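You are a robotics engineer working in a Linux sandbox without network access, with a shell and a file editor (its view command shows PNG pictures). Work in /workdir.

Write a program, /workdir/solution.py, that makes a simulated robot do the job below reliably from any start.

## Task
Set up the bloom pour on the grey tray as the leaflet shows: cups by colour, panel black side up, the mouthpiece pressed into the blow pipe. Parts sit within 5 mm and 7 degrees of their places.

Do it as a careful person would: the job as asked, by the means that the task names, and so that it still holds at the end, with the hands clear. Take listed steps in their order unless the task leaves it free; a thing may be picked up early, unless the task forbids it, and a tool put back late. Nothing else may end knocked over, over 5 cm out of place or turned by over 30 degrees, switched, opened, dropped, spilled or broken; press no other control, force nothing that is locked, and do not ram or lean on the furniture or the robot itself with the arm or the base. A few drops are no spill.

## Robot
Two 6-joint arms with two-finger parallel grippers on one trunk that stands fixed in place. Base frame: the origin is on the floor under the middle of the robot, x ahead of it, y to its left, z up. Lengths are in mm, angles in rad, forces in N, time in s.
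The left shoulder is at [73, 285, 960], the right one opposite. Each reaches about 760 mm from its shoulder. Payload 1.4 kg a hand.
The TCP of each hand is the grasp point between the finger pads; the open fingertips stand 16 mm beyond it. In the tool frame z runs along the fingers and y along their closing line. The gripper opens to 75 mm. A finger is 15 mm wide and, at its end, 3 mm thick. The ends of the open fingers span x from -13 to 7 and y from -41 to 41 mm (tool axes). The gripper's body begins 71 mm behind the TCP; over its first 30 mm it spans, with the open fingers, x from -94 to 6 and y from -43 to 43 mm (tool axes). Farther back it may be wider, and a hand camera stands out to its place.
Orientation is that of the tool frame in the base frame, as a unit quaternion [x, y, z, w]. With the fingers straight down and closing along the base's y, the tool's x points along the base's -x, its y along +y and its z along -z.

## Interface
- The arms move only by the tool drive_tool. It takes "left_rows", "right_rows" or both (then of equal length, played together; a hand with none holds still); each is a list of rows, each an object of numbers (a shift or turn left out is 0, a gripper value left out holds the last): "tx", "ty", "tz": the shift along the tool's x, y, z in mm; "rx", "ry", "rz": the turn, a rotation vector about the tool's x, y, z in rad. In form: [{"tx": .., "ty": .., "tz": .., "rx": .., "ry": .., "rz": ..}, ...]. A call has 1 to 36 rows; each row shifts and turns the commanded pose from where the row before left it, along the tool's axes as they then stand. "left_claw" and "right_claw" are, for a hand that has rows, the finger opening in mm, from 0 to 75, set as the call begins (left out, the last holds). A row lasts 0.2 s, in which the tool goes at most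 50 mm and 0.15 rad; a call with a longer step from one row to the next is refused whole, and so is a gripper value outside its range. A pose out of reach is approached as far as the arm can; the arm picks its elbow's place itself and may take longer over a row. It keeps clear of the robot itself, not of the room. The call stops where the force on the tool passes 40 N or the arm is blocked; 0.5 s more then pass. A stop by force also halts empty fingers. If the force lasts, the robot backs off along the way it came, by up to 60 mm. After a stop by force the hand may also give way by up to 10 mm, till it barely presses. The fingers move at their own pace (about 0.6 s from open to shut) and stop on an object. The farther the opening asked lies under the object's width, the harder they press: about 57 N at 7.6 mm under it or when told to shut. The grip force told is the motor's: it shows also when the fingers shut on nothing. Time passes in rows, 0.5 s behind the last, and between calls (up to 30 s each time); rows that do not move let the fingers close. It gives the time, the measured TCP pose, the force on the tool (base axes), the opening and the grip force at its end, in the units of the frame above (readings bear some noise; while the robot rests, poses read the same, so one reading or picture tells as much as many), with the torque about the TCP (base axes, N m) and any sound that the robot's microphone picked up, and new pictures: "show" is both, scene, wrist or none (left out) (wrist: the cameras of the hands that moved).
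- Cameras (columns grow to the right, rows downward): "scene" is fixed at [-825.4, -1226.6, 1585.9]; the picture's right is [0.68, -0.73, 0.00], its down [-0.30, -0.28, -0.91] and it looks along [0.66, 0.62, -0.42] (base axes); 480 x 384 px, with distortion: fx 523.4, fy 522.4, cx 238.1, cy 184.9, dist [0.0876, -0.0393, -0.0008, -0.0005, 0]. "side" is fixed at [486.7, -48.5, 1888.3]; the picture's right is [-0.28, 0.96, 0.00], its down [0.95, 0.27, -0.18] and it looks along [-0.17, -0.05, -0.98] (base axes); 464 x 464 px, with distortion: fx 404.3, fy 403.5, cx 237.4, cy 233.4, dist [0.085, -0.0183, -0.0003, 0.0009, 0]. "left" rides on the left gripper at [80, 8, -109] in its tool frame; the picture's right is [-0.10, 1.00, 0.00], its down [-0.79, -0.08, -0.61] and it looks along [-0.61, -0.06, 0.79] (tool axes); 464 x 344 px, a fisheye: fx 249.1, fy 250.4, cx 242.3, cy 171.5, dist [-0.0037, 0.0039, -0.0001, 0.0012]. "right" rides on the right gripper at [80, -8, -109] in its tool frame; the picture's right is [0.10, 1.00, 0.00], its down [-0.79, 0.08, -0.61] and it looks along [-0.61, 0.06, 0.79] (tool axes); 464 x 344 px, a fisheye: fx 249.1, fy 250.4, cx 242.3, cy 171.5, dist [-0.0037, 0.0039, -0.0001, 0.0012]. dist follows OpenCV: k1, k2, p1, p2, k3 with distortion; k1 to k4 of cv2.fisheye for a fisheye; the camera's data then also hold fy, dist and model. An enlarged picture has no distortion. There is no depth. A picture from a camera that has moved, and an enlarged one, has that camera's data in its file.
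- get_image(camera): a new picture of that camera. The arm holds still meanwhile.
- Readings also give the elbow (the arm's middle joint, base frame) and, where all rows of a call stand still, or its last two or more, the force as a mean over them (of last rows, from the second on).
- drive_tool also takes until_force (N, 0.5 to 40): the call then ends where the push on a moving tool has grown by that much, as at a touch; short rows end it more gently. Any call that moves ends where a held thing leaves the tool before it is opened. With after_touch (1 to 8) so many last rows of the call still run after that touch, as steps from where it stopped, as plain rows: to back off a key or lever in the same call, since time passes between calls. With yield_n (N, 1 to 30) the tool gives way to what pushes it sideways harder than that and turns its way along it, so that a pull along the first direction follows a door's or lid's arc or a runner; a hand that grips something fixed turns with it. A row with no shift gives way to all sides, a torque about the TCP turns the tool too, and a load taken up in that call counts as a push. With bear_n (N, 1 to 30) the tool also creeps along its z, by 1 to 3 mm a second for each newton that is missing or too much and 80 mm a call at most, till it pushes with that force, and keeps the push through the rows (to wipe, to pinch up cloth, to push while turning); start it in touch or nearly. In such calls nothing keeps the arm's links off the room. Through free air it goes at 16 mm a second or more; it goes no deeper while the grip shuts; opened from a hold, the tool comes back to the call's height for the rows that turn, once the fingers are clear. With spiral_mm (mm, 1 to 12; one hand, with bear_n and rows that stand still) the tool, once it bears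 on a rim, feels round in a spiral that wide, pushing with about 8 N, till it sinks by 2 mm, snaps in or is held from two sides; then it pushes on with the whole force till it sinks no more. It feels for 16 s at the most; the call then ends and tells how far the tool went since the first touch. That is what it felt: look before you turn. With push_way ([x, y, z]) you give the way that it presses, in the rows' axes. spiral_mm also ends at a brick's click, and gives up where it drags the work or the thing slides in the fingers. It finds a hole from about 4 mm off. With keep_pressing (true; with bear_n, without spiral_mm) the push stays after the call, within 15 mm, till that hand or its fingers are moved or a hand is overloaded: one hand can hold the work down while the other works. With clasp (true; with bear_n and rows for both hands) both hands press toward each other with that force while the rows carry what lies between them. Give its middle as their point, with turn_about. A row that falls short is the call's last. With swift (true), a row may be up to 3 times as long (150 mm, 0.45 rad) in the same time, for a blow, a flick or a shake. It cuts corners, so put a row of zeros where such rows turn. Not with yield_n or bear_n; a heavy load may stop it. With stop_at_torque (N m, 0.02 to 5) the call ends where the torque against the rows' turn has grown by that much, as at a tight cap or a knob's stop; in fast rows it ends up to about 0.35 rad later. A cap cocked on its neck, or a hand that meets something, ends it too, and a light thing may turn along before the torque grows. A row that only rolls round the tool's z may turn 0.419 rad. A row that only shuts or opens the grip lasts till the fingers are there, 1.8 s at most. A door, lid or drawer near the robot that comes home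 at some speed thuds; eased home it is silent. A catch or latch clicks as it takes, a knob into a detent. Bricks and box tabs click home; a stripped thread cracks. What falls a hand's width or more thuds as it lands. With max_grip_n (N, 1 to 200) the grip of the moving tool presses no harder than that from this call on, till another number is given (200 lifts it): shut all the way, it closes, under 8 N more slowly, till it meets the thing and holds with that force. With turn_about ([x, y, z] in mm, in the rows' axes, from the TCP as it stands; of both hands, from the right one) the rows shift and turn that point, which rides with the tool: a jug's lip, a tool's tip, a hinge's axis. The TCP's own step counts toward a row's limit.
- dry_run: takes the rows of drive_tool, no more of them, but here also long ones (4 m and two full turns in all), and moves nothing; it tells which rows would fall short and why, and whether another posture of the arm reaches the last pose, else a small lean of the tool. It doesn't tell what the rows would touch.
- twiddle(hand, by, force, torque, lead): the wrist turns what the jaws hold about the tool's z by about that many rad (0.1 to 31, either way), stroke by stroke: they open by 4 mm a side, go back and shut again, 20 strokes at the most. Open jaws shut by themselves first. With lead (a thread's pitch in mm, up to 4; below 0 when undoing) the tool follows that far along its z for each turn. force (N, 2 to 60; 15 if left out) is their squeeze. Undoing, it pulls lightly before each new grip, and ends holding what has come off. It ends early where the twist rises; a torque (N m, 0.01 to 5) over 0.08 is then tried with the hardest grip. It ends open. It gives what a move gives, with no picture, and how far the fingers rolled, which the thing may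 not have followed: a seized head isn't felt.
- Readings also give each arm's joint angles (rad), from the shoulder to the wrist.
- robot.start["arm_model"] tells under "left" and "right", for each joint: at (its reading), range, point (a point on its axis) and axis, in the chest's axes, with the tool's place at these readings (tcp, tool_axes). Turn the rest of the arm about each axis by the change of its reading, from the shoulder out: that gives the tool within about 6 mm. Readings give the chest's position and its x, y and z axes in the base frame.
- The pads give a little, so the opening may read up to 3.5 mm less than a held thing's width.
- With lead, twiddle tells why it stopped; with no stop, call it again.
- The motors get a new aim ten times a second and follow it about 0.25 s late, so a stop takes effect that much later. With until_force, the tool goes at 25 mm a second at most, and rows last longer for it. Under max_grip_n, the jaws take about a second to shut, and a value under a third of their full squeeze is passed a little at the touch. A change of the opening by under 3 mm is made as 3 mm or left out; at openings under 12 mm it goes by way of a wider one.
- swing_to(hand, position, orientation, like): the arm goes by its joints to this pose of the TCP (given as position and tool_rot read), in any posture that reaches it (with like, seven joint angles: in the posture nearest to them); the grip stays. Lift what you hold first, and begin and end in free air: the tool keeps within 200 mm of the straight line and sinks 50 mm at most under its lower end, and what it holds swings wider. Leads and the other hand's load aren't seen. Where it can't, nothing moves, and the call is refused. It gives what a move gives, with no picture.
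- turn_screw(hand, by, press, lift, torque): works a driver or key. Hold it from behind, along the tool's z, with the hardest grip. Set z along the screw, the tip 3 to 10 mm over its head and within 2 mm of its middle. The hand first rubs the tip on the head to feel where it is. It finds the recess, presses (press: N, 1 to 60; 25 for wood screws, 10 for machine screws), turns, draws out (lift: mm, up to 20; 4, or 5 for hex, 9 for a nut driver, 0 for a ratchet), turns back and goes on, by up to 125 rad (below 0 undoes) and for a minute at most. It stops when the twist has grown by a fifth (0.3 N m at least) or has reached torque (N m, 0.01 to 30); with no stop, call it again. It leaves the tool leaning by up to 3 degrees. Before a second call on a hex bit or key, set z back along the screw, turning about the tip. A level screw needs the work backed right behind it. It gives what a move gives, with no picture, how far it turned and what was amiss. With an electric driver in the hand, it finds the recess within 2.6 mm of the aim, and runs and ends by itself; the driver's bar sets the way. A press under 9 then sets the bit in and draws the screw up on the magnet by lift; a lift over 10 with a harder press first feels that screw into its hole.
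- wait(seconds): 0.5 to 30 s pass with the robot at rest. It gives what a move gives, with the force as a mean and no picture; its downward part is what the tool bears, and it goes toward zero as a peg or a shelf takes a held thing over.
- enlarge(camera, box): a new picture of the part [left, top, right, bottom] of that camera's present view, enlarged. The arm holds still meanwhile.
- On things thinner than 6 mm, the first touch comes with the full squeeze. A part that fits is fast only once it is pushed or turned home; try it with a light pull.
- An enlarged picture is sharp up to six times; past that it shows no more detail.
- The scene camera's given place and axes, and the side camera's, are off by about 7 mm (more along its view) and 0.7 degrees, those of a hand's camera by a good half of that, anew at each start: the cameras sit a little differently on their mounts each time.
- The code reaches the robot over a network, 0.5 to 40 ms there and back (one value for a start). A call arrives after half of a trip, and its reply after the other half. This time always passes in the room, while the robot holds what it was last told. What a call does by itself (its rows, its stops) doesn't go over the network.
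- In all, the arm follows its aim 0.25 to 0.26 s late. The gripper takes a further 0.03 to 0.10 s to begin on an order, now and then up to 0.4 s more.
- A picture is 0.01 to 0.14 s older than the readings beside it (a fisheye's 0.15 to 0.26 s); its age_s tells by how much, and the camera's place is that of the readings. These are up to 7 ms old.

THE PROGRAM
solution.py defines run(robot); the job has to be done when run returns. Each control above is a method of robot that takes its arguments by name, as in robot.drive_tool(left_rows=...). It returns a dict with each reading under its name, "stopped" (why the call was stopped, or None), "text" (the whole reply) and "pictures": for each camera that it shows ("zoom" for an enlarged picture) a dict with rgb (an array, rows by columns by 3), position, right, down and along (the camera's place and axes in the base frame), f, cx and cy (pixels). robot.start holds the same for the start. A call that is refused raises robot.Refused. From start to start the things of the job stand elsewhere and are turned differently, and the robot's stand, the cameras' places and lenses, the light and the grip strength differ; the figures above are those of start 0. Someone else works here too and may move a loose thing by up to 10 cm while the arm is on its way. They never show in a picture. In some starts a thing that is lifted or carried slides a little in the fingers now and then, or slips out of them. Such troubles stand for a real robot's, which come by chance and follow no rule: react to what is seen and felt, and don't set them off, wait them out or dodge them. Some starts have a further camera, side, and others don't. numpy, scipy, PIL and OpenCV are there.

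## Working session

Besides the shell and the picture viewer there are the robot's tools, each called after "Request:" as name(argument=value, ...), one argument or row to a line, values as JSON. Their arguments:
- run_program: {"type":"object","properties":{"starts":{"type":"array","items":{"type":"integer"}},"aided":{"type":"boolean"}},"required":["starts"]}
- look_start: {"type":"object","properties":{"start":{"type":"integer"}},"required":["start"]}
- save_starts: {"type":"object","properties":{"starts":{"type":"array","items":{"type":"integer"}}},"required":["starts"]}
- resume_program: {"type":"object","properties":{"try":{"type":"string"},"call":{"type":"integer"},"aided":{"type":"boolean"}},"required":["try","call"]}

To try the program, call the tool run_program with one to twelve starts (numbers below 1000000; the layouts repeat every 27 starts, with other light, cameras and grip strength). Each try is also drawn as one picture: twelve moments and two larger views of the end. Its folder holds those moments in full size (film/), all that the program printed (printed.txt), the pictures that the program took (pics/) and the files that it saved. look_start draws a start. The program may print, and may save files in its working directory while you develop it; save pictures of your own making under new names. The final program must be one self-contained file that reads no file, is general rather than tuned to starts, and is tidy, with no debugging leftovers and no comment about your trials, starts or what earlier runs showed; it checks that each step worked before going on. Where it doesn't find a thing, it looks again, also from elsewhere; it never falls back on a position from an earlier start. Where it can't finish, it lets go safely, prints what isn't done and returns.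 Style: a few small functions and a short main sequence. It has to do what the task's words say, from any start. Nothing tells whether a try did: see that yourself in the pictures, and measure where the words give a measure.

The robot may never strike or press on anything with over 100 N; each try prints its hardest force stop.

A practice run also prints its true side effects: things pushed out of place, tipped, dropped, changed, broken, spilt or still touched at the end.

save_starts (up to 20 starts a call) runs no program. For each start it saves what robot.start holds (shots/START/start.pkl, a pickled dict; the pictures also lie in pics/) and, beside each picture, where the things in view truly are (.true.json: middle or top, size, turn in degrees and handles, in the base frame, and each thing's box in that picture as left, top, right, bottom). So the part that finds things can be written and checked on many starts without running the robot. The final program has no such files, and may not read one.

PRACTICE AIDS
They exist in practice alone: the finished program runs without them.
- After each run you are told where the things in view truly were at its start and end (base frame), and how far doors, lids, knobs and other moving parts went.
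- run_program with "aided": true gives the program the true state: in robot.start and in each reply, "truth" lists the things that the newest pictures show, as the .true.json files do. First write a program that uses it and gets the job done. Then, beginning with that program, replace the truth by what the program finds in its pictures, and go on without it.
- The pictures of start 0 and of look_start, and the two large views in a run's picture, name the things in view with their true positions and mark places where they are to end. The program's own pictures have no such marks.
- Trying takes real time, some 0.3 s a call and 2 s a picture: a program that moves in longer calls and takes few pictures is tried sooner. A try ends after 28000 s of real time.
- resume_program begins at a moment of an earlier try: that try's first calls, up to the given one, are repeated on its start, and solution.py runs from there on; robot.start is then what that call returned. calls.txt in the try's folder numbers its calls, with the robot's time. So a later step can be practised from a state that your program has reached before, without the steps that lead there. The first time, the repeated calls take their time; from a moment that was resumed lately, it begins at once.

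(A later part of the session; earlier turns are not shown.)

```bash
cd /workdir; wc -l src/*.py; cat src/d_hand.py
```

```text
  162 src/a_geometry.py
  265 src/b_shapes.py
  192 src/c_vision.py
  306 src/d_hand.py
  259 src/e_bench.py
  309 src/f_find.py
  116 src/g_plan.py
  189 src/h_work.py
   60 src/i_main.py
 1858 total
# ---------------------------------------------------------------- one arm with its gripper and camera

TRAY_GUESS = (390.0, 70.0, 729.0)
PLATFORM = Solid(box((-300, -430, 797), (162, 430, 859)))
BACKLASH = np.array([3.0, 1.0, 1.0, 1.5, 2.5, 2.7]) / 1000
TRIM_SHARES = np.array([1.5, 1.0, 1.0, 10.0, 10.0, 3.0]) / 1000
STIFFNESS, FIRMEST_PUSH = np.array([80, 80, 80, 10, 10, 10]) * 1000, 30
STRIDES = np.cumsum([3, 4, 6] + [8] * 30)
ROW_KEYS = ("tx", "ty", "tz", "rx", "ry", "rz")

# What the arm's model may be off by: joint zeros, the shoulder's place and tilt, the gripper's seat,
# the lengths of the long links, and a small part of the joint angles that changes with every move.
ZEROS, PLACE, TILT, FLANGE, STRETCH, PLAY = (slice(*span) for span in itertools.pairwise((0, 6, 9, 11, 17, 19, 25)))
MODEL_DOUBT = np.r_[0.08, 0.03, 0.03, 0.045, 0.035, 0.035, 120, 160, 20, 0.008, 0.008,
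                    2, 2, 3, 0.006, 0.006, 0.006, 3, 3, np.full(6, 0.002)]


def usual_leads(angles):
    """How far (rad) an aim has to lie below or above each joint to move it against friction, which grows with its load."""
    reach, level = np.hypot(*forward(angles)[:2, 3]) / 100, abs(np.sin(angles[1:4].sum()))
    return np.array([[-7, -5.7 * reach, -19, -11 - 8 * level, -13, -10], [7, 4.0 * reach, 13, 10 + 8 * level, 12, 10]]) / 1000


class Hand:
    """Moves the tool to true poses in the tray's frame, and learns the arm's errors from pictures."""

    def __init__(self, robot, side):
        self.robot, self.side = robot, side
        self.sign = 1 if side == "left" else -1
        self.shoulder = np.add(robot.start["chest position"], (60, 300 * self.sign, 0))
        self.errors, self.covariance = np.zeros(len(MODEL_DOUBT)), np.diag(MODEL_DOUBT ** 2)
        self.reply = robot.start
        self.aim = self.angles = self.motor_angles()
        self.leads = usual_leads(self.angles)
        picture = robot.start["pictures"][side]
        camera = shift(picture["position"] - self.shoulder)
        camera[:3, :3] = Rotation.from_matrix(np.c_[picture["right"], picture["down"], picture["along"]]).as_matrix()
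        self.mount = inverse(forward(self.angles)) @ camera
        self.lens = View(picture, camera, gripper_shape(75).at(inverse(self.mount)))
        self.held, self.hold = None, None

    def motor_angles(self):
        angles = np.delete(self.reply[f"{self.side}_joint angles"], 2) - (0, 0, 0, 0, np.pi / 2, 0)
        return angles * (-self.sign, 1, 1, 1, -self.sign, -self.sign)

    @property
    def gap(self):
        return self.reply[f"{self.side}_finger_gap"]

    @property
    def squeeze(self):
        return self.reply[f"{self.side}_grasp_force"]

    @property
    def grips(self):
        width = self.held.kind.width if self.held else np.inf
        return max(0.4, width - 6) < self.gap < width + 3 and self.squeeze > 0.4

    def false_alarm(self, stopped):
        """The robot takes a light grip for a lost one now and then."""
        return "left the tool" in stopped and self.grips

    def root(self, errors):
        tilt = errors[..., TILT]
        return shift(self.shoulder - TRAY_GUESS + errors[..., PLACE]) @ turn(0, tilt[..., 0]) @ turn(1, tilt[..., 1])

    def pose_for(self, errors):
        flange = forward(self.angles + errors[..., ZEROS] + errors[..., PLAY], errors[..., STRETCH])
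        return self.root(errors) @ flange @ moved_by(errors[..., FLANGE])

    @property
    def pose(self):
        return self.pose_for(self.errors)

    @property
    def camera(self):
        return self.pose @ self.mount

    def angles_for(self, poses):
        errors = self.errors
        flange = inverse(self.root(errors)) @ poses @ inverse(moved_by(errors[FLANGE]))
        return backward(flange, errors[STRETCH]) - errors[ZEROS] - errors[PLAY]

    def own(self, position, yaw, pitch):
        """A tool pose given from the shoulder, with y and yaw (degrees) counted away from the other arm."""
        mirrored = np.multiply(position, (1, self.sign, 1))
        return self.root(self.errors) @ shift(mirrored) @ pointing(*np.radians([yaw * self.sign, pitch]))

    @property
    def rest(self):
        return self.own((220, 0, 60), 0, 25)

    def balls(self, angles, gap):
        """Centres and radii of balls that fill the lower arm and the gripper."""
        return arm_balls(self.root(self.errors), angles + self.errors[ZEROS], gap)

    def guard_room(self, angles, gap):
        """The room (mm) before the robot's own guard would keep the arm off its platform or its shoulder."""
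        centres, radii = arm_balls(np.eye(4), angles, gap)
        margins = np.where((radii > 11) & (radii < 14), 15, 9)
        margins[-len(CAMERA_BALLS):] = 2
        platform = PLATFORM.distance(centres + self.shoulder) - margins
        shoulder = np.linalg.norm(centres - np.clip(centres, -100 * Z, 20 * Z), axis=2) - np.interp(centres[..., 2], (-65, -25), (45, 68))
        return (np.minimum(platform, shoulder) - radii).min(1)

    # -- moving

    def play(self, aims, **options):
        """Sends joint aims as rows, split where a row would be too long; returns why the robot stopped early, if it did."""
        for _ in range(3):
            steps = step_between(forward(np.array([self.aim, *aims[:-1]])), forward(np.array(aims)))
            counts = np.ceil(np.linalg.norm(steps.reshape(-1, 2, 3), axis=2) / (48, 0.14)).max(1).clip(1).astype(int)
            aims = np.vstack([np.linspace(a, b, n + 1)[1:] for a, b, n in zip([self.aim, *aims], aims, counts)])
        aims = np.vstack([aims, *[aims[-1]] * int(np.ceil(20 * overreach(aims[-1])))])
        for first in range(0, len(aims), 36):
            part = np.vstack([self.aim, aims[first:first + 36]])
            rows = [dict(zip(ROW_KEYS, step.tolist())) for step in step_between(forward(part[:-1]), forward(part[1:]))]
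            self.reply = self.robot.drive_tool(**{f"{self.side}_rows": rows}, **options)
            self.follow_readings(part)
            if stopped := self.reply["stopped"] or ("out of reach" in self.reply["text"] and "out of reach"):
                self.aim = self.motor_angles()
                self.slacken()
                return stopped
        return None

    def slacken(self):
        """Makes the present pose the commanded one, whatever the robot has made of the command."""
        position, orientation, like = (self.reply[f"{self.side}_{name}"] for name in ("position", "tool_rot", "joint angles"))
        with contextlib.suppress(self.robot.Refused):
            angles = self.motor_angles()
            self.reply = self.robot.swing_to(hand=self.side, position=position, orientation=orientation, like=like)
            self.follow_readings(angles[None])

    def follow_readings(self, aims):
        """Takes in the new joint readings; a link trails its motor by the backlash."""
        motors, before = self.motor_angles(), self.angles
        trailing = before
        for aim in aims:
            trailing = np.clip(trailing, aim - self.leads[1], aim - self.leads[0])
        way = np.sign(aims[-1] - trailing) * (np.abs(aims - aims[-1]).max(0) > 3 * self.leads[1])
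        self.angles = np.clip(np.where(way, motors - way * BACKLASH, before), motors - BACKLASH, motors + BACKLASH)
        self.aim = aims[-1]
        kept = np.exp(-np.abs(self.angles - before).sum() / 0.3)
        scale = np.ones(len(self.errors))
        scale[PLAY] = kept
        self.errors, self.covariance = self.errors * scale, self.covariance * np.outer(scale, scale)
        self.covariance += np.diag((1 - scale ** 2) * MODEL_DOUBT ** 2)

    def move(self, *waypoints, pace=30.0, rests=3):
        """Goes along straight lines, `pace` mm a row, each joint's aim leading it by what its friction takes."""
        poses = []
        for a, b in itertools.pairwise([self.pose, *waypoints]):
            count = int(way_length(a, b) / pace) + 1
            poses.extend(between(a, b, np.arange(1, count + 1) / count))
        path = self.angles_for(np.array(poses))
        if joint_room(path).min() < min(-0.02, joint_room(self.angles) - 0.02):
            raise NoWay(f"the {self.side} arm cannot reach")
        lead, aims = self.aim - self.angles, []
        for before, angles in itertools.pairwise([self.angles, *path]):
            self.leads = usual_leads(angles)
            lead = np.clip(lead + 8 * (angles - before), *self.leads)
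            aims.append(np.clip(angles + lead, JOINT_LOW, JOINT_HIGH))
        stopped = self.play(aims + aims[-1:] * rests)
        self.leads *= 0.75
        self.learn_leads(path[-1], np.abs(self.aim - self.angles) > self.leads[1])
        return stopped

    def learn_leads(self, wanted, pushed):
        """What a pushed joint falls short or overshoots corrects its lead, up to twice the usual one."""
        side = (self.aim > self.angles).astype(int), np.arange(6)
        self.leads[side] = np.where(pushed, self.aim - wanted + 0.6 * (wanted - self.angles), self.leads[side])
        most = 2 * usual_leads(self.angles)
        self.leads = np.clip(self.leads, most * [[1], [0]], most * [[0], [1]])

    def nudge(self, angles):
        """One short step of the joints that are off."""
        off = angles - self.angles
        pushed = np.abs(off) > 0.0012
        aim = np.where(pushed, angles + np.where(off > 0, self.leads[1], self.leads[0]), self.aim).clip(JOINT_LOW, JOINT_HIGH)
        before, stopped = self.angles, self.play([aim, aim])
        stuck = pushed & (np.abs(self.angles - before) < 0.0005)
        self.leads += 0.002 * stuck * [-1 * (off < 0), off > 0]
        self.learn_leads(angles, pushed & (np.abs(off) > 0.004) | pushed & ~stuck)
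        return stopped

    def trimmed(self, miss, point):
        """Joint angles that shift a point of the tool's frame a little, mostly by the wrist, whose steps are finest."""
        nudged = carry(forward(self.angles + self.errors[ZEROS] + 1e-5 * np.eye(7, 6)), [point])[:, 0]
        slopes = (nudged[:6] - nudged[6]).T / 1e-5
        gain = slopes.T * TRIM_SHARES[:, None] ** 2
        return self.angles + gain @ np.linalg.solve(slopes @ gain + np.diag([0.05, 0.05, 2]), miss)

    def close_in(self, goal, tolerance, point):
        angles = self.angles_for(goal)
        for _ in range(7):
            stopped = self.nudge(angles)
            if stopped and "blocked" not in stopped and not self.false_alarm(stopped):
                return False
            miss = (carry(goal, [point]) - carry(self.pose, [point]))[0]
            if np.linalg.norm(miss[:2]) < tolerance and abs(miss[2]) < tolerance + 1:
                return True
            fine = np.linalg.norm(miss[:2]) < 3 and abs(miss[2]) < tolerance + 1
            angles = self.trimmed(miss, point) if fine else self.angles_for(goal)
        return np.linalg.norm(miss) < tolerance + 2

    def creep(self, goal, tolerance=3.0, point=np.zeros(3), on_the_way=3.0):
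        """Goes straight in short steps, each held to the line by the readings; tells whether it got there.

        The tolerances (mm) are for a point of the tool's frame. What blocks the way feels only a few newtons.
        """
        start, length = self.pose, way_length(self.pose, goal)
        for gone in STRIDES[STRIDES < length - 1.5]:
            if not self.close_in(between(start, goal, gone / length), on_the_way, point):
                return False
        return self.close_in(goal, tolerance, point)

    def press_home(self):
        """Pushes down harder and harder; tells whether something snapped home or has had the firmest push.

        Each joint is given just its share of the force, since any push to the side would slide the tray.
        """
        start, trim, force, snapped_at = self.pose, 0, 0, np.inf
        while force < min(FIRMEST_PUSH, snapped_at + 4) and np.linalg.norm((self.pose - start)[:2, 3]) < 6:
            force += 2
            wanted = self.angles_for(raised(start, (self.pose - start)[2, 3]))
            trim += 0.6 * (wanted - self.angles)
            levers = (forward(wanted + 1e-5 * np.eye(6)) - forward(wanted))[:, 2, 3] / 1e-5
            aim = wanted + trim - force * levers / STIFFNESS
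            stopped = self.play([(self.aim + aim) / 2, aim, aim])
            if "snap" in self.reply["text"]:
                snapped_at = force
            if stopped:
                break
        self.play([*np.linspace(self.aim, self.angles_for(raised(self.pose, 0.25 * force)), 6)[1:]])
        return snapped_at < np.inf or force == FIRMEST_PUSH

    def grip(self, opening, force=200):
        """Sets the fingers to a whole number of millimetres, with the arm's joints slack."""
        self.leads = 0.75 * usual_leads(self.angles)
        self.slacken()
        self.play([self.aim] * 3, max_grip_n=force, **{f"{self.side}_claw": float(round(opening))})

    # -- seeing

    def sees(self, points):
        """Which points of the tool's frame lie within the camera's picture."""
        self.lens.pose = self.mount
        return self.lens.holds(self.lens.pixels(points))

    def picture(self, around=None):
        """The camera's view; with points given, an enlargement of the part that shows them."""
        gripper = gripper_shape(self.gap).at(inverse(self.mount))
        if around is None:
            return View(self.robot.get_image(camera=self.side)["pictures"][self.side], self.camera, gripper)
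        self.lens.pose = self.camera
        pixels = self.lens.pixels(np.asarray(around))
        half = np.clip(np.ptp(pixels, axis=0).max() / 2 + 8, 39, 170)
        middle = np.clip((pixels.min(0) + pixels.max(0)) / 2, half, self.lens.size - half - 1)
        box = [int(round(edge)) for edge in (*(middle - half), *(middle + half))]
        return View(self.robot.enlarge(camera=self.side, box=box)["pictures"]["zoom"], self.camera, gripper)

    def find_fingers(self):
        """Measures where the camera sits on the gripper; tells whether that worked."""
        view, fingers, here = self.picture(), gripper_shape(self.gap), np.eye(4)
        view.pose, view.screens = self.mount, ()
        steps = np.array([(*offset, 0, 0, 0) for offset in itertools.product(np.arange(-15, 15.1, 1.5), repeat=3)])
        starts = steps[np.argsort(-pose_scores([view], fingers, here, steps, (), 1))[:4]]
        fit = max((Fit([view], fingers, here, doubt(4, 0.3), (), FINE[2:], start) for start in starts), key=lambda fit: fit.seen)
        if fit.good:
            self.mount = inverse(fit.pose) @ self.mount
        return fit.good

    def sensitivity(self):
        """How the tray would seem to move for each error of the model."""
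        nudged = self.pose_for(self.errors + 1e-5 * np.eye(len(self.errors)))
        return step_between(np.eye(4), self.pose @ inverse(nudged)).T / 1e-5

    def learn(self, weight, pull, noise):
        """A Kalman update from what a fit tells about the tray's seeming pose."""
        slopes = self.sensitivity()
        gain = self.covariance @ slopes.T @ np.linalg.inv(np.eye(6) + weight @ (slopes @ self.covariance @ slopes.T + noise))
        self.errors = self.errors + gain @ pull
        self.covariance = self.covariance - gain @ weight @ slopes @ self.covariance
        self.covariance = (self.covariance + self.covariance.T) / 2

    def calibrate(self, views, landmarks, others, noise):
        """Corrects the model by landmarks in views just taken; `noise` is the doubt about their places.

        Where they fit clearly better with more play in the joints, the model is trusted that much less.
        """
        slopes, loosened = self.sensitivity(), self.covariance.copy()
        loosened[PLAY, PLAY] += 0.005 ** 2 * np.eye(6)
        for view in views:
            view.pose = self.camera
        fit = best_fit(views, landmarks, np.eye(4), slopes @ self.covariance @ slopes.T + noise, others)
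        if fit.expected > 100 and fit.share < 0.7:
            loose = best_fit(views, landmarks, np.eye(4), slopes @ loosened @ slopes.T + noise, others)
            if loose.good and loose.seen * loose.share > 1.25 * fit.seen * fit.share:
                fit, self.covariance = loose, loosened
        if fit.good:
            self.learn(fit.weight, fit.pull, noise + np.outer(fit.step, fit.step) * 0.01)
        return fit


FIT_NOISE = doubt(0.15, 0.04)
```

```bash
cd /workdir; cat src/e_bench.py
```

```text
# ---------------------------------------------------------------- the parts and the ways to grasp them

ALL_ROUND = np.radians(np.arange(0, 360, 15))


def grasps_from_above(heights, least, most, yaws=ALL_ROUND):
    """Grasps as (tool in the thing's frame, cost); the fingers close on a level line."""
    return [(shift(height * Z) @ pointing(yaw, np.radians(pitch)), abs(pitch) / 10 + rank / 2)
            for rank, height in enumerate(heights) for pitch in range(least, most + 1, 10) for yaw in yaws]


def grasps_at_rim():
    """The panel by its faces, near either end, with the rim well short of the palm."""
    grasps, rim = [], spokes(120) * (75, 110, 1)
    for end, angle, skew, roll in itertools.product((90, 270), range(-30, 51, 10), range(-40, 31, 10), (-90, 90)):
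        point = (62, 96, 0) * turn(2, np.radians(end + angle))[:3, 0]
        inward = np.arctan2(-point[1], -point[0]) + np.radians(skew)
        tool = shift(point + 3 * Z) @ pointing(inward, np.pi / 2) @ turn(2, np.radians(roll))
        x, _, z = carry(inverse(tool), rim).T
        if z[(x < 7) & (x > finger_back(z))].min() > -28 and z[(x < 8) & (x > -94)].min() > -42:
            grasps.append((tool, (abs(angle) + abs(skew)) / 20))
    return grasps


def straight_postures(tools, on_tray):
    """Postures as (tools where the fingers shut or open, tools where they come and go, cost)."""
    return [(tools, tools, 0)]


def tipped_postures(tools, on_tray):
    """The hand comes in steeply, and its lower finger tips the panel over the far edge of what it lies on."""
    ahead = turn(2, np.arctan2(tools[:, 1, 2], tools[:, 0, 2]))
    hinge, rim = ahead @ shift((80 if on_tray else 42) * X), shift(tools[:, :3, 3]) @ ahead @ shift(-20 * X)
    return [(hinge @ turn(1, np.radians(tip)) @ inverse(hinge) @ tools,
             rim @ shift(-10 * Z) @ turn(1, np.radians(tip + steeper)) @ shift(37.5 * Z) @ inverse(rim) @ tools, tip / 4)
            for tip, steeper in ((8, 4), (12, 10), (15, 4), (15, 11), (18, 4), (18, 10), (21, 4), (21, 11))]


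@dataclass(eq=False)
class Kind:
    """`lift` frees it from its holder, `back` frees the fingers from it, `spins` counts its equal turns."""
    name: str
    count: int
    shape: Shape
    grasps: list
    width: float
    opening: float
    release: float
    force: float
    lift: float
    back: float
    spins: int
    holder: Shape = None
    postures: object = straight_postures

    def __post_init__(self):
        self.tools, self.costs = (np.array(column) for column in zip(*self.grasps))
        self.corners = np.vstack([solid.corners for solid in self.shape.solids])
        self.skin = np.vstack([self.shape.outline(eye)[::6, POINT] for eye in 900 * (np.eye(3) + 0.1)])
        self.level = -min(solid.low[2] for solid in self.holder.solids) if self.holder else 0
        stands_in_holder = self.holder and not self.level
        self.wobble = 2.5 if stands_in_holder else 0.3
        self.sought = Shape().add(self.shape).add(self.holder) if stands_in_holder else self.shape


def round_holder(radius, top):
    return Shape().body(lathe((radius, 0), (radius, top)), ANY)


CUP = Kind("cup", 5, cup_shape(), grasps_from_above([44, 52], -20, 50), 50, 68, 62, 20, 35, 45, 2)
BOTTLE = Kind("bottle", 1, bottle_shape(), grasps_from_above([42], -20, 50), 28, 56, 46, 15, 35, 60, 8)
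POT = Kind("pot", 3, pot_shape(), grasps_from_above([56], -10, 40), 64.4, 75, 75, 1.0, 35, 35, 8)
PANEL = Kind("panel", 1, panel_shape(), grasps_at_rim(), 6, 75, 75, 200, 35, 45, 2,
             Shape().body(box((-50, -45, -55), (50, 45, 0))), tipped_postures)
STICK = Kind("stick", 5, stick_shape(), grasps_from_above([100, 88, 110, 119], 0, 70, (0, np.pi)), 2, 22, 16, 200, 45, 70, 2,
             stick_holder_shape())
PIPE = Kind("pipe", 1, pipe_shape(), grasps_from_above([137], 0, 60), 23, 44, 38, 15, 52, 45, 8, round_holder(15, 36))
MOUTHPIECE = Kind("mouthpiece", 1, mouthpiece_shape(), grasps_from_above([62], 0, 60), 11.6, 32, 26, 200, 47, 55, 8,
                  round_holder(13.7, 31))
KINDS = (POT, CUP, BOTTLE, PANEL, PIPE, STICK, MOUTHPIECE)


class Thing:
    def __init__(self, kind, pose):
        self.kind, self.shape, self.paint, self.place = kind, kind.shape, None, None
        self.steady, self.shunned = True, np.zeros((2, len(kind.tools)))
        self.put(pose)

    def put(self, pose):
        self.pose, self.solids = pose, self.shape.at(pose)

    def __str__(self):
        return f"{self.paint} {self.kind.name}" if self.paint else self.kind.name


@dataclass(eq=False)
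class Place:
    """Where a thing is to rest, on the tray or in a `base`; it goes `depth` deep into what holds it.

    `leeway` lists slightly different poses that the place also takes, which can be spent on reach;
    `limits` are the offset (mm) and turn (degrees) up to which the thing counts as sitting there.
    """
    offset: np.ndarray
    depth: float = 0.0
    tolerance: float = 1.5
    base: Thing = None
    paint: str = None
    snaps: bool = False
    leeway: tuple = ()
    limits: tuple = (3.8, 5.5)

    @property
    def pose(self):
        return self.offset if self.base is None else self.base.pose @ self.offset


# ---------------------------------------------------------------- the bench, and free ways over it

BOARD = np.array([175.0, 415.0, 0.0])
AMPLE, TIGHT = 16.0, 1.0


def over_tray(points):
    return (np.abs(points[..., :2]) < (150, 165)).all(-1)


def surroundings():
    """The board, the side wall, the post, the leaflet with the shelf behind it, and the cloths."""
    boxes = [((-200, -900, -60), (600, 900, 0)), ((-600, 440, -60), (600, 600, 900)), ((50, -500, 0), (100, -451, 900)),
             ((210, 215, 0), (500, 440, 95)), ((265, -500, 0), (500, -200, 95))]
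    leaflet = [(x, y, z) for x, z in ((212, 0), (212, 10), (420, 370), (600, 370), (600, 0)) for y in (-215, 215)]
    return [Solid(box(*corners)) for corners in boxes] + [Solid(np.array(leaflet, float))]


class Bench:
    """What is known of the things and obstacles, and the two hands that work among them."""

    def __init__(self, hands):
        self.hands, self.things = hands, []
        self.marks, raised_parts = tray_shape()
        self.fixtures, self.room = list(raised_parts.solids), surroundings()
        self.holders, self.homes = [], {kind: [] for kind in KINDS}
        self.unexplored = [Solid(box(-BOARD, BOARD + 140 * Z))]
        self.random = np.random.default_rng(0)

    def add(self, thing):
        self.things.append(thing)
        if thing.kind.holder:
            self.holders += thing.kind.holder.at(thing.pose)
        self.homes[thing.kind].append(thing.pose)

    def follow_loads(self):
        for hand in self.hands:
            if hand.held:
                hand.held.put(hand.pose @ hand.hold)

    def all(self, kind):
        return [thing for thing in self.things if thing.kind is kind]

    def other(self, hand):
        return next(each for each in self.hands if each is not hand)

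    def solids(self, *without):
        things = [thing for thing in self.things if thing not in without]
        return [solid for thing in things for solid in thing.solids] + self.holders

    def robot_parts(self, hand):
        """The other arm and the platform that carries both."""
        other = self.other(hand)
        centres, radii = other.balls(other.angles, other.gap)
        other_arm = Solid((centres[:, None] + (radii[:, None, None] + 15) * np.vstack([np.eye(3), -np.eye(3)])).reshape(-1, 3))
        return [other_arm, PLATFORM.at(hand.root(hand.errors) @ shift(-hand.shoulder))]

    def obstacles(self, hand, *without):
        return self.solids(*without) + self.fixtures + self.room + self.unexplored + self.robot_parts(hand)

    def slack(self, hand, poses, gap, obstacles, load=None):
        """The room (mm) that each tool pose leaves to obstacles and to the limits of the joints."""
        angles = hand.angles_for(poses)
        slack = np.minimum(AMPLE, 70 * joint_room(angles))
        reachable = slack > -3
        if not reachable.any():
            return slack
        centres, radii = hand.balls(angles[reachable], gap)
        radii = radii + np.clip(radii - 8, 0, 3)
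        if load is not None:
            centres, radii = np.hstack([centres, carry(poses[reachable], load)]), np.r_[radii, np.zeros(len(load))]
        free = np.full(centres.shape[:2], AMPLE)
        low, high = centres - (radii + AMPLE)[:, None], centres + (radii + AMPLE)[:, None]
        lowest, highest = low.min(1), high.max(1)
        for solid in obstacles:
            rows = np.flatnonzero(((lowest < solid.high) & (highest > solid.low)).all(1))
            if len(rows):
                row, ball = np.nonzero(((low[rows] < solid.high) & (high[rows] > solid.low)).all(2))
                near = rows[row], ball
                free[near] = np.minimum(free[near], solid.distance(centres[near]) - radii[ball])
        slack[reachable] = np.minimum.reduce([slack[reachable], hand.guard_room(angles[reachable], gap), free.min(1)])
        return slack

    def stations(self, hand, ends):
        """Poses that a way between two ends may pass through, none tilted otherwise than the ends."""
        poses = [raised(end, height) for end in ends for height in (30, 70, 120)]
        root, swings = hand.root(hand.errors), hand.angles_for(ends)[:, 0]
        for k in range(80):
            end, swing = ends[k % 2], self.random.uniform(swings.min() - 0.2, swings.max() + 0.2)
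            far = turn(2, swing - swings[k % 2] + self.random.normal(0, 0.7)) @ end
            far[:3, 3] = (root @ turn(2, swing) @ shift((self.random.uniform(220, 560), 0, self.random.uniform(-110, 60))))[:3, 3]
            near = turn(2, self.random.normal(0, 0.25)) @ end
            near[:3, 3] = 0.9 * end[:3, 3] + 0.1 * root[:3, 3] + self.random.normal((0, 0, 20), 30)
            poses += [far, near]
        return np.array(poses)

    def route(self, *trip):
        """A way with as much room as can be found; empty if there is none."""
        return next(filter(None, (self.route_with(room, *trip) for room in (13, 10, 7))), [])

    def route_with(self, room, hand, start, goal, gap, thing=None, hold=None):
        """The shortest way through random stations that leaves so much room (mm), except near its ends."""
        load = None if thing is None else carry(hold, thing.kind.skin)
        obstacles, ends = self.obstacles(hand, thing), np.array([start, goal])
        at_ends = self.slack(hand, ends, gap, obstacles, load)

        def free(poses):
            away = np.linalg.norm(poses[:, None, :3, 3] - ends[:, :3, 3], axis=2)
            wanted = np.minimum((at_ends + 0.1 * away).min(1) - 1, room)
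            return self.slack(hand, poses, gap, obstacles, load) >= wanted

        def passable(a, b):
            poses = between(nodes[a], nodes[b], np.linspace(0, 1, int(lengths[a, b] / 14) + 2))
            return np.abs(np.diff(hand.angles_for(poses), axis=0)).max() < 0.4 and free(poses).all()

        stations = self.stations(hand, ends)
        nodes = np.vstack([ends, stations[free(stations)][:50]])
        steps = step_between(nodes[:, None], nodes[None])
        lengths = np.linalg.norm(steps[..., :3], axis=2) + 150 * np.linalg.norm(steps[..., 3:], axis=2) + 20
        checked = set()
        while (before := dijkstra(lengths, indices=0, return_predecessors=True)[1])[1] >= 0:
            way = [1]
            while way[0]:
                way.insert(0, before[way[0]])
            blocked = next((leg for leg in itertools.pairwise(way) if leg not in checked and not (checked.add(leg) or passable(*leg))), None)
            if blocked is None:
                return list(nodes[way[1:]])
            lengths[blocked] = lengths[blocked[::-1]] = np.inf
        return []

    def travel(self, hand, goal, **options):
        for _ in range(6):
            if way := self.route(hand, hand.pose, goal, hand.gap, hand.held, hand.hold):
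                stopped = hand.move(*way, **options)
                if not stopped:
                    return
                if not hand.false_alarm(stopped):
                    raise (NoWay if stopped == "out of reach" else Trouble)(f"the {hand.side} arm was stopped: {stopped}")
        raise NoWay(f"the {hand.side} arm finds no free way")

    def park(self, hand):
        if apart(hand.pose, hand.rest) > 25:
            self.travel(hand, hand.rest, rests=0)
```

```bash
cd /workdir; cat src/h_work.py src/i_main.py
```

```text
# ---------------------------------------------------------------- taking and putting down

def misfit(thing, place):
    """How far (mm) the thing's middle is from its place, and by how much (degrees) it is turned or leans."""
    pose = inverse(place.pose) @ thing.pose
    middle = thing.kind.corners[:, 2].max() / 2 * Z
    turned = (heading(pose) + np.pi / 2) % np.pi - np.pi / 2 if thing.kind.spins == 2 else 0
    return np.linalg.norm(carry(pose, [middle]) - middle), np.degrees(np.hypot(turned, lean(pose)))


def sits(thing, place):
    pressed = not place.snaps or thing.place is not None and thing.place.snaps
    return thing.paint == place.paint and pressed and bool(np.all(np.less(misfit(thing, place), place.limits)))


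def approach(bench, leg):
    """Goes to the thing and measures it and its loose neighbours; where one has been moved, finds it and gives up the leg."""
    hand, thing, planned = leg.hand, leg.thing, leg.thing.pose
    bench.park(bench.other(hand))
    hand.grip(thing.kind.opening)
    bench.travel(hand, planned @ leg.come @ shift(-thing.kind.back * Z))
    views = look(bench, hand, outline_points(thing))
    gone = [] if refit(bench, views, thing).good else [thing]
    loose = [other for other in bench.things if other is not thing and not other.place and not other.kind.holder]
    gone += [other for other in loose if apart(other.pose, planned) < 200 and is_gone(bench, views[:1], other)]
    for each in gone:
        relocate(bench, each)
    if gone or apart(planned, thing.pose) > 8 or abs(step_between(planned, thing.pose)[5]) > 0.2:
        raise Trouble(f"things have been moved near the {thing}")


def take_hold(hand, kind, grasp):
    """Shuts the fingers at the grasp. That would crack a thin pot, so there they close just enough to feel its wall."""
    if kind is not POT:
        hand.grip(0, kind.force)
        return
    opening = kind.width - 0.3 * (hand.pose - grasp)[2, 3]
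    for tighter in (0, 1, 2):
        hand.grip(opening - tighter)
        if hand.squeeze >= kind.force:
            return
        hand.grip(kind.opening)


def let_go(bench, hand, watcher, opening, way_out):
    """Opens the fingers, takes them straight back by way of a pose, and measures where the thing has come to rest."""
    thing = hand.held
    hand.grip(opening)
    hand.held = None
    hand.creep(way_out)
    hand.creep(way_out @ shift(-0.5 * thing.kind.back * Z))
    hand.move(way_out @ shift(-thing.kind.back * Z), pace=12)
    if not refit(bench, look(bench, watcher, outline_points(thing)), thing).good:
        relocate(bench, thing)


def pick(bench, leg):
    hand, thing, kind = leg.hand, leg.thing, leg.thing.kind
    hand.creep(thing.pose @ leg.come @ shift((5 - kind.back) * Z))
    hand.creep(thing.pose @ leg.come, 2)
    if apart(hand.pose, thing.pose @ leg.come) < 6 and not refit(bench, [glance(bench, hand, outline_points(thing))], thing).refuted:
        hand.creep(thing.pose @ leg.take, 1.5)
        if apart(hand.pose, thing.pose @ leg.take) < 5.5:
            take_hold(hand, kind, thing.pose @ leg.take)
    taken = hand.pose
    along_pads = step_between(taken, thing.pose @ leg.take) * (1, 0, 1, 0, 1, 0)
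    hand.held, hand.hold, thing.steady = thing, moved_by(along_pads) @ inverse(leg.grasp), False
    if hand.grips:
        hand.creep(raised(taken, kind.lift))
    if hand.grips and apart(hand.pose, raised(taken, kind.lift)) < 9:
        return
    if hand.grips:
        hand.creep(taken)
    let_go(bench, hand, hand, kind.opening, raised(thing.pose @ leg.come, max(0, (hand.pose - taken)[2, 3])))
    raise Trouble(f"the {thing} was not lifted")


def watcher_for(bench, hand):
    """The hand whose camera shows the held thing: the panel lies edge-on to that of its own hand."""
    if hand.held.kind is not PANEL:
        return hand
    bench.follow_loads()
    go_to_see(bench, bench.other(hand), outline_points(hand.held), 300, (), hand.held)
    return bench.other(hand)


def set_down(bench, hand, watcher, place, goal):
    """Lowers the held thing into its place, measuring both on the way; `goal` gives the tool's pose for a height."""
    def lower(height, tolerance=3.0, on_the_way=3.0):
        return hand.grips and hand.creep(goal(height), tolerance, hand.hold[:3, 3], on_the_way)

    for height, tolerance in ((5, 1.5), (2, place.tolerance)):
        if hand.grips:
            bench.follow_loads()
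            mouth = carry(place.pose, 14 * spokes(8) + place.depth * Z)
            views = look(bench, watcher, np.vstack([outline_points(hand.held), mouth]))
            if place.base:
                refit(bench, views, place.base)
            measure_hold(bench, views, hand)
        lower(place.depth + height, tolerance)
    if lower(max(0, place.depth - 6), 2 * place.tolerance, 1.5 * place.tolerance):
        if place.snaps and lower(5) and hand.press_home():
            return True
        if not place.snaps and (lower(-1, 2 * place.tolerance) or apart(hand.pose, goal(0)) < 8):
            return True
    lower(place.depth + HOVER)
    return False


def put(bench, leg):
    hand, thing, place = leg.hand, leg.thing, leg.place
    posture = leg.leave @ inverse(leg.grasp)

    def goal(height):
        return raised(place.pose @ posture @ inverse(hand.hold), height)

    bench.travel(hand, goal(place.depth + HOVER))
    watcher = watcher_for(bench, hand)
    is_down = any(set_down(bench, hand, watcher, place, goal) for _ in range(3))
    if hand.grips and not is_down:
        raise Trouble(f"the {thing} does not go into its place")
    thing.put(place.pose @ turn(2, heading(posture)))
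    thing.place = place if is_down else None
    let_go(bench, hand, watcher, thing.kind.release, hand.pose @ inverse(leg.leave) @ leg.go)


def deliver(bench, leg):
    """Puts the held thing in its place, or else back where it was; if it slips out on the way, it is looked for."""
    hand, thing = leg.hand, leg.thing
    for each in (leg, leg.undone()) * 2:
        try:
            put(bench, each)
            return
        except Trouble as trouble:
            print(trouble)
        if not hand.grips:
            bench.follow_loads()
            hand.grip(thing.kind.opening)
            hand.held = thing.place = None
            relocate(bench, thing, leg.rest, leg.place.pose)
            return
    raise Lost(f"the {thing} cannot be put down")


def bring(bench, leg):
    """Carries out a leg and tells whether that worked; a grasp that did not is shunned from then on."""
    try:
        approach(bench, leg)
        if not sits(leg.thing, leg.place):
            pick(bench, leg)
            deliver(bench, leg)
    except Trouble as trouble:
        print(trouble)
    for hand in (bench.other(leg.hand), leg.hand):
        bench.park(hand)
    arrived = misfit(leg.thing, leg.place)[0] < 10
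    leg.thing.shunned[leg.choice] += 0 if arrived else 6
    return arrived


def empty(bench, kind, places):
    return [place for place in places if not any(sits(thing, place) for thing in bench.all(kind))]


def next_way(bench, kind, places):
    """The legs for the next thing of a kind: one that has just missed its place, or else the easiest.

    Sticks go to the hardest place first, since each one hems in its neighbours.
    """
    free = [thing for thing in bench.all(kind) if not any(sits(thing, place) for place in places)]
    pairs = [(thing, place) for thing in free for place in empty(bench, kind, places) if thing.paint == place.paint]
    astray = [pair for pair in pairs if misfit(*pair)[0] < 30]
    if kind is STICK and not astray:
        ways = [choose(bench, [(thing, place) for thing in free]) for place in empty(bench, kind, places)]
        return max(filter(None, ways), key=total, default=[])
    return choose(bench, astray or pairs)


def fill(bench, kind, places):
    """Brings the things of one kind to their places; after a stop on the way, the second leg is planned anew."""
    for _ in range(3 * len(places) + 4):
        if not empty(bench, kind, places):
            return
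        way = next_way(bench, kind, places)
        if way and bring(bench, way[0]) and len(way) > 1:
            for leg in choose(bench, [(way[1].thing, way[1].place)])[:1]:
                bring(bench, leg)
    if empty(bench, kind, places):
        raise Trouble(f"not every {kind.name} sits in its place")
# ---------------------------------------------------------------- the job

def leaflet_steps(bench):
    """Each kind of part with its places, in the order of the leaflet."""
    pipe, = bench.all(PIPE)
    return [(CUP, [Place(shift(at), 15, paint=paint) for paint, at in RINGS.items()]),
            (BOTTLE, [Place(shift(BOTTLE_RING), 16.5, 0.7)]),
            (POT, [Place(shift(at), 10) for at in DISCS]),
            (PANEL, [Place(shift(PANEL_PLACE), 0, 0.75, leeway=turn(2, np.radians([-2.5, 2.5])))]),
            (STICK, [slot_of(cup) for cup in bench.all(CUP)]),
            (PIPE, [Place(shift(SOCKET), 40, 0.8)]),
            (MOUTHPIECE, [Place(shift(128 * Z), 18, 0.6, pipe, snaps=True)])]


def inspect(bench):
    """Looks over the tray from both sides, and finds anew what is not where it was put."""
    views = []
    for hand in bench.hands:
        views += [look_over(bench, hand, (x, 50 * hand.sign), 90, views) for x in (-50, 80)]
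        bench.park(hand)
    refit(bench, views, *bench.all(PANEL))
    for thing in [thing for thing in bench.things if is_gone(bench, views, thing)]:
        relocate(bench, thing)


def not_done(bench):
    """The kinds of parts that do not yet fill their places."""
    if bench.unexplored and not bench.all(PIPE):
        return KINDS
    return [kind for kind, places in leaflet_steps(bench) if empty(bench, kind, places)]


def give_up(bench):
    """Sets down what a hand still holds, as far as that goes, and takes both hands away."""
    for hand in bench.hands:
        with contextlib.suppress(Trouble, Lost, hand.robot.Refused):
            if hand.held:
                hand.move(raised(hand.pose, -outline_points(hand.held)[:, 2].min()), pace=4)
                hand.held = None
                hand.grip(75)
            bench.park(hand)


def run(robot):
    bench = Bench([Hand(robot, side) for side in ("left", "right")])
    try:
        for hand in reversed(bench.hands):
            hand.move(hand.rest, rests=0)
        survey(bench)
        for _ in range(3):
            for kind, places in leaflet_steps(bench):
                fill(bench, kind, places)
            inspect(bench)
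            if not not_done(bench):
                print("The bloom pour is set up.")
                return
    except (Trouble, Lost, robot.Refused) as trouble:
        print("Giving up:", trouble)
        give_up(bench)
    print("Not done:", ", ".join(kind.name for kind in not_done(bench)))
```

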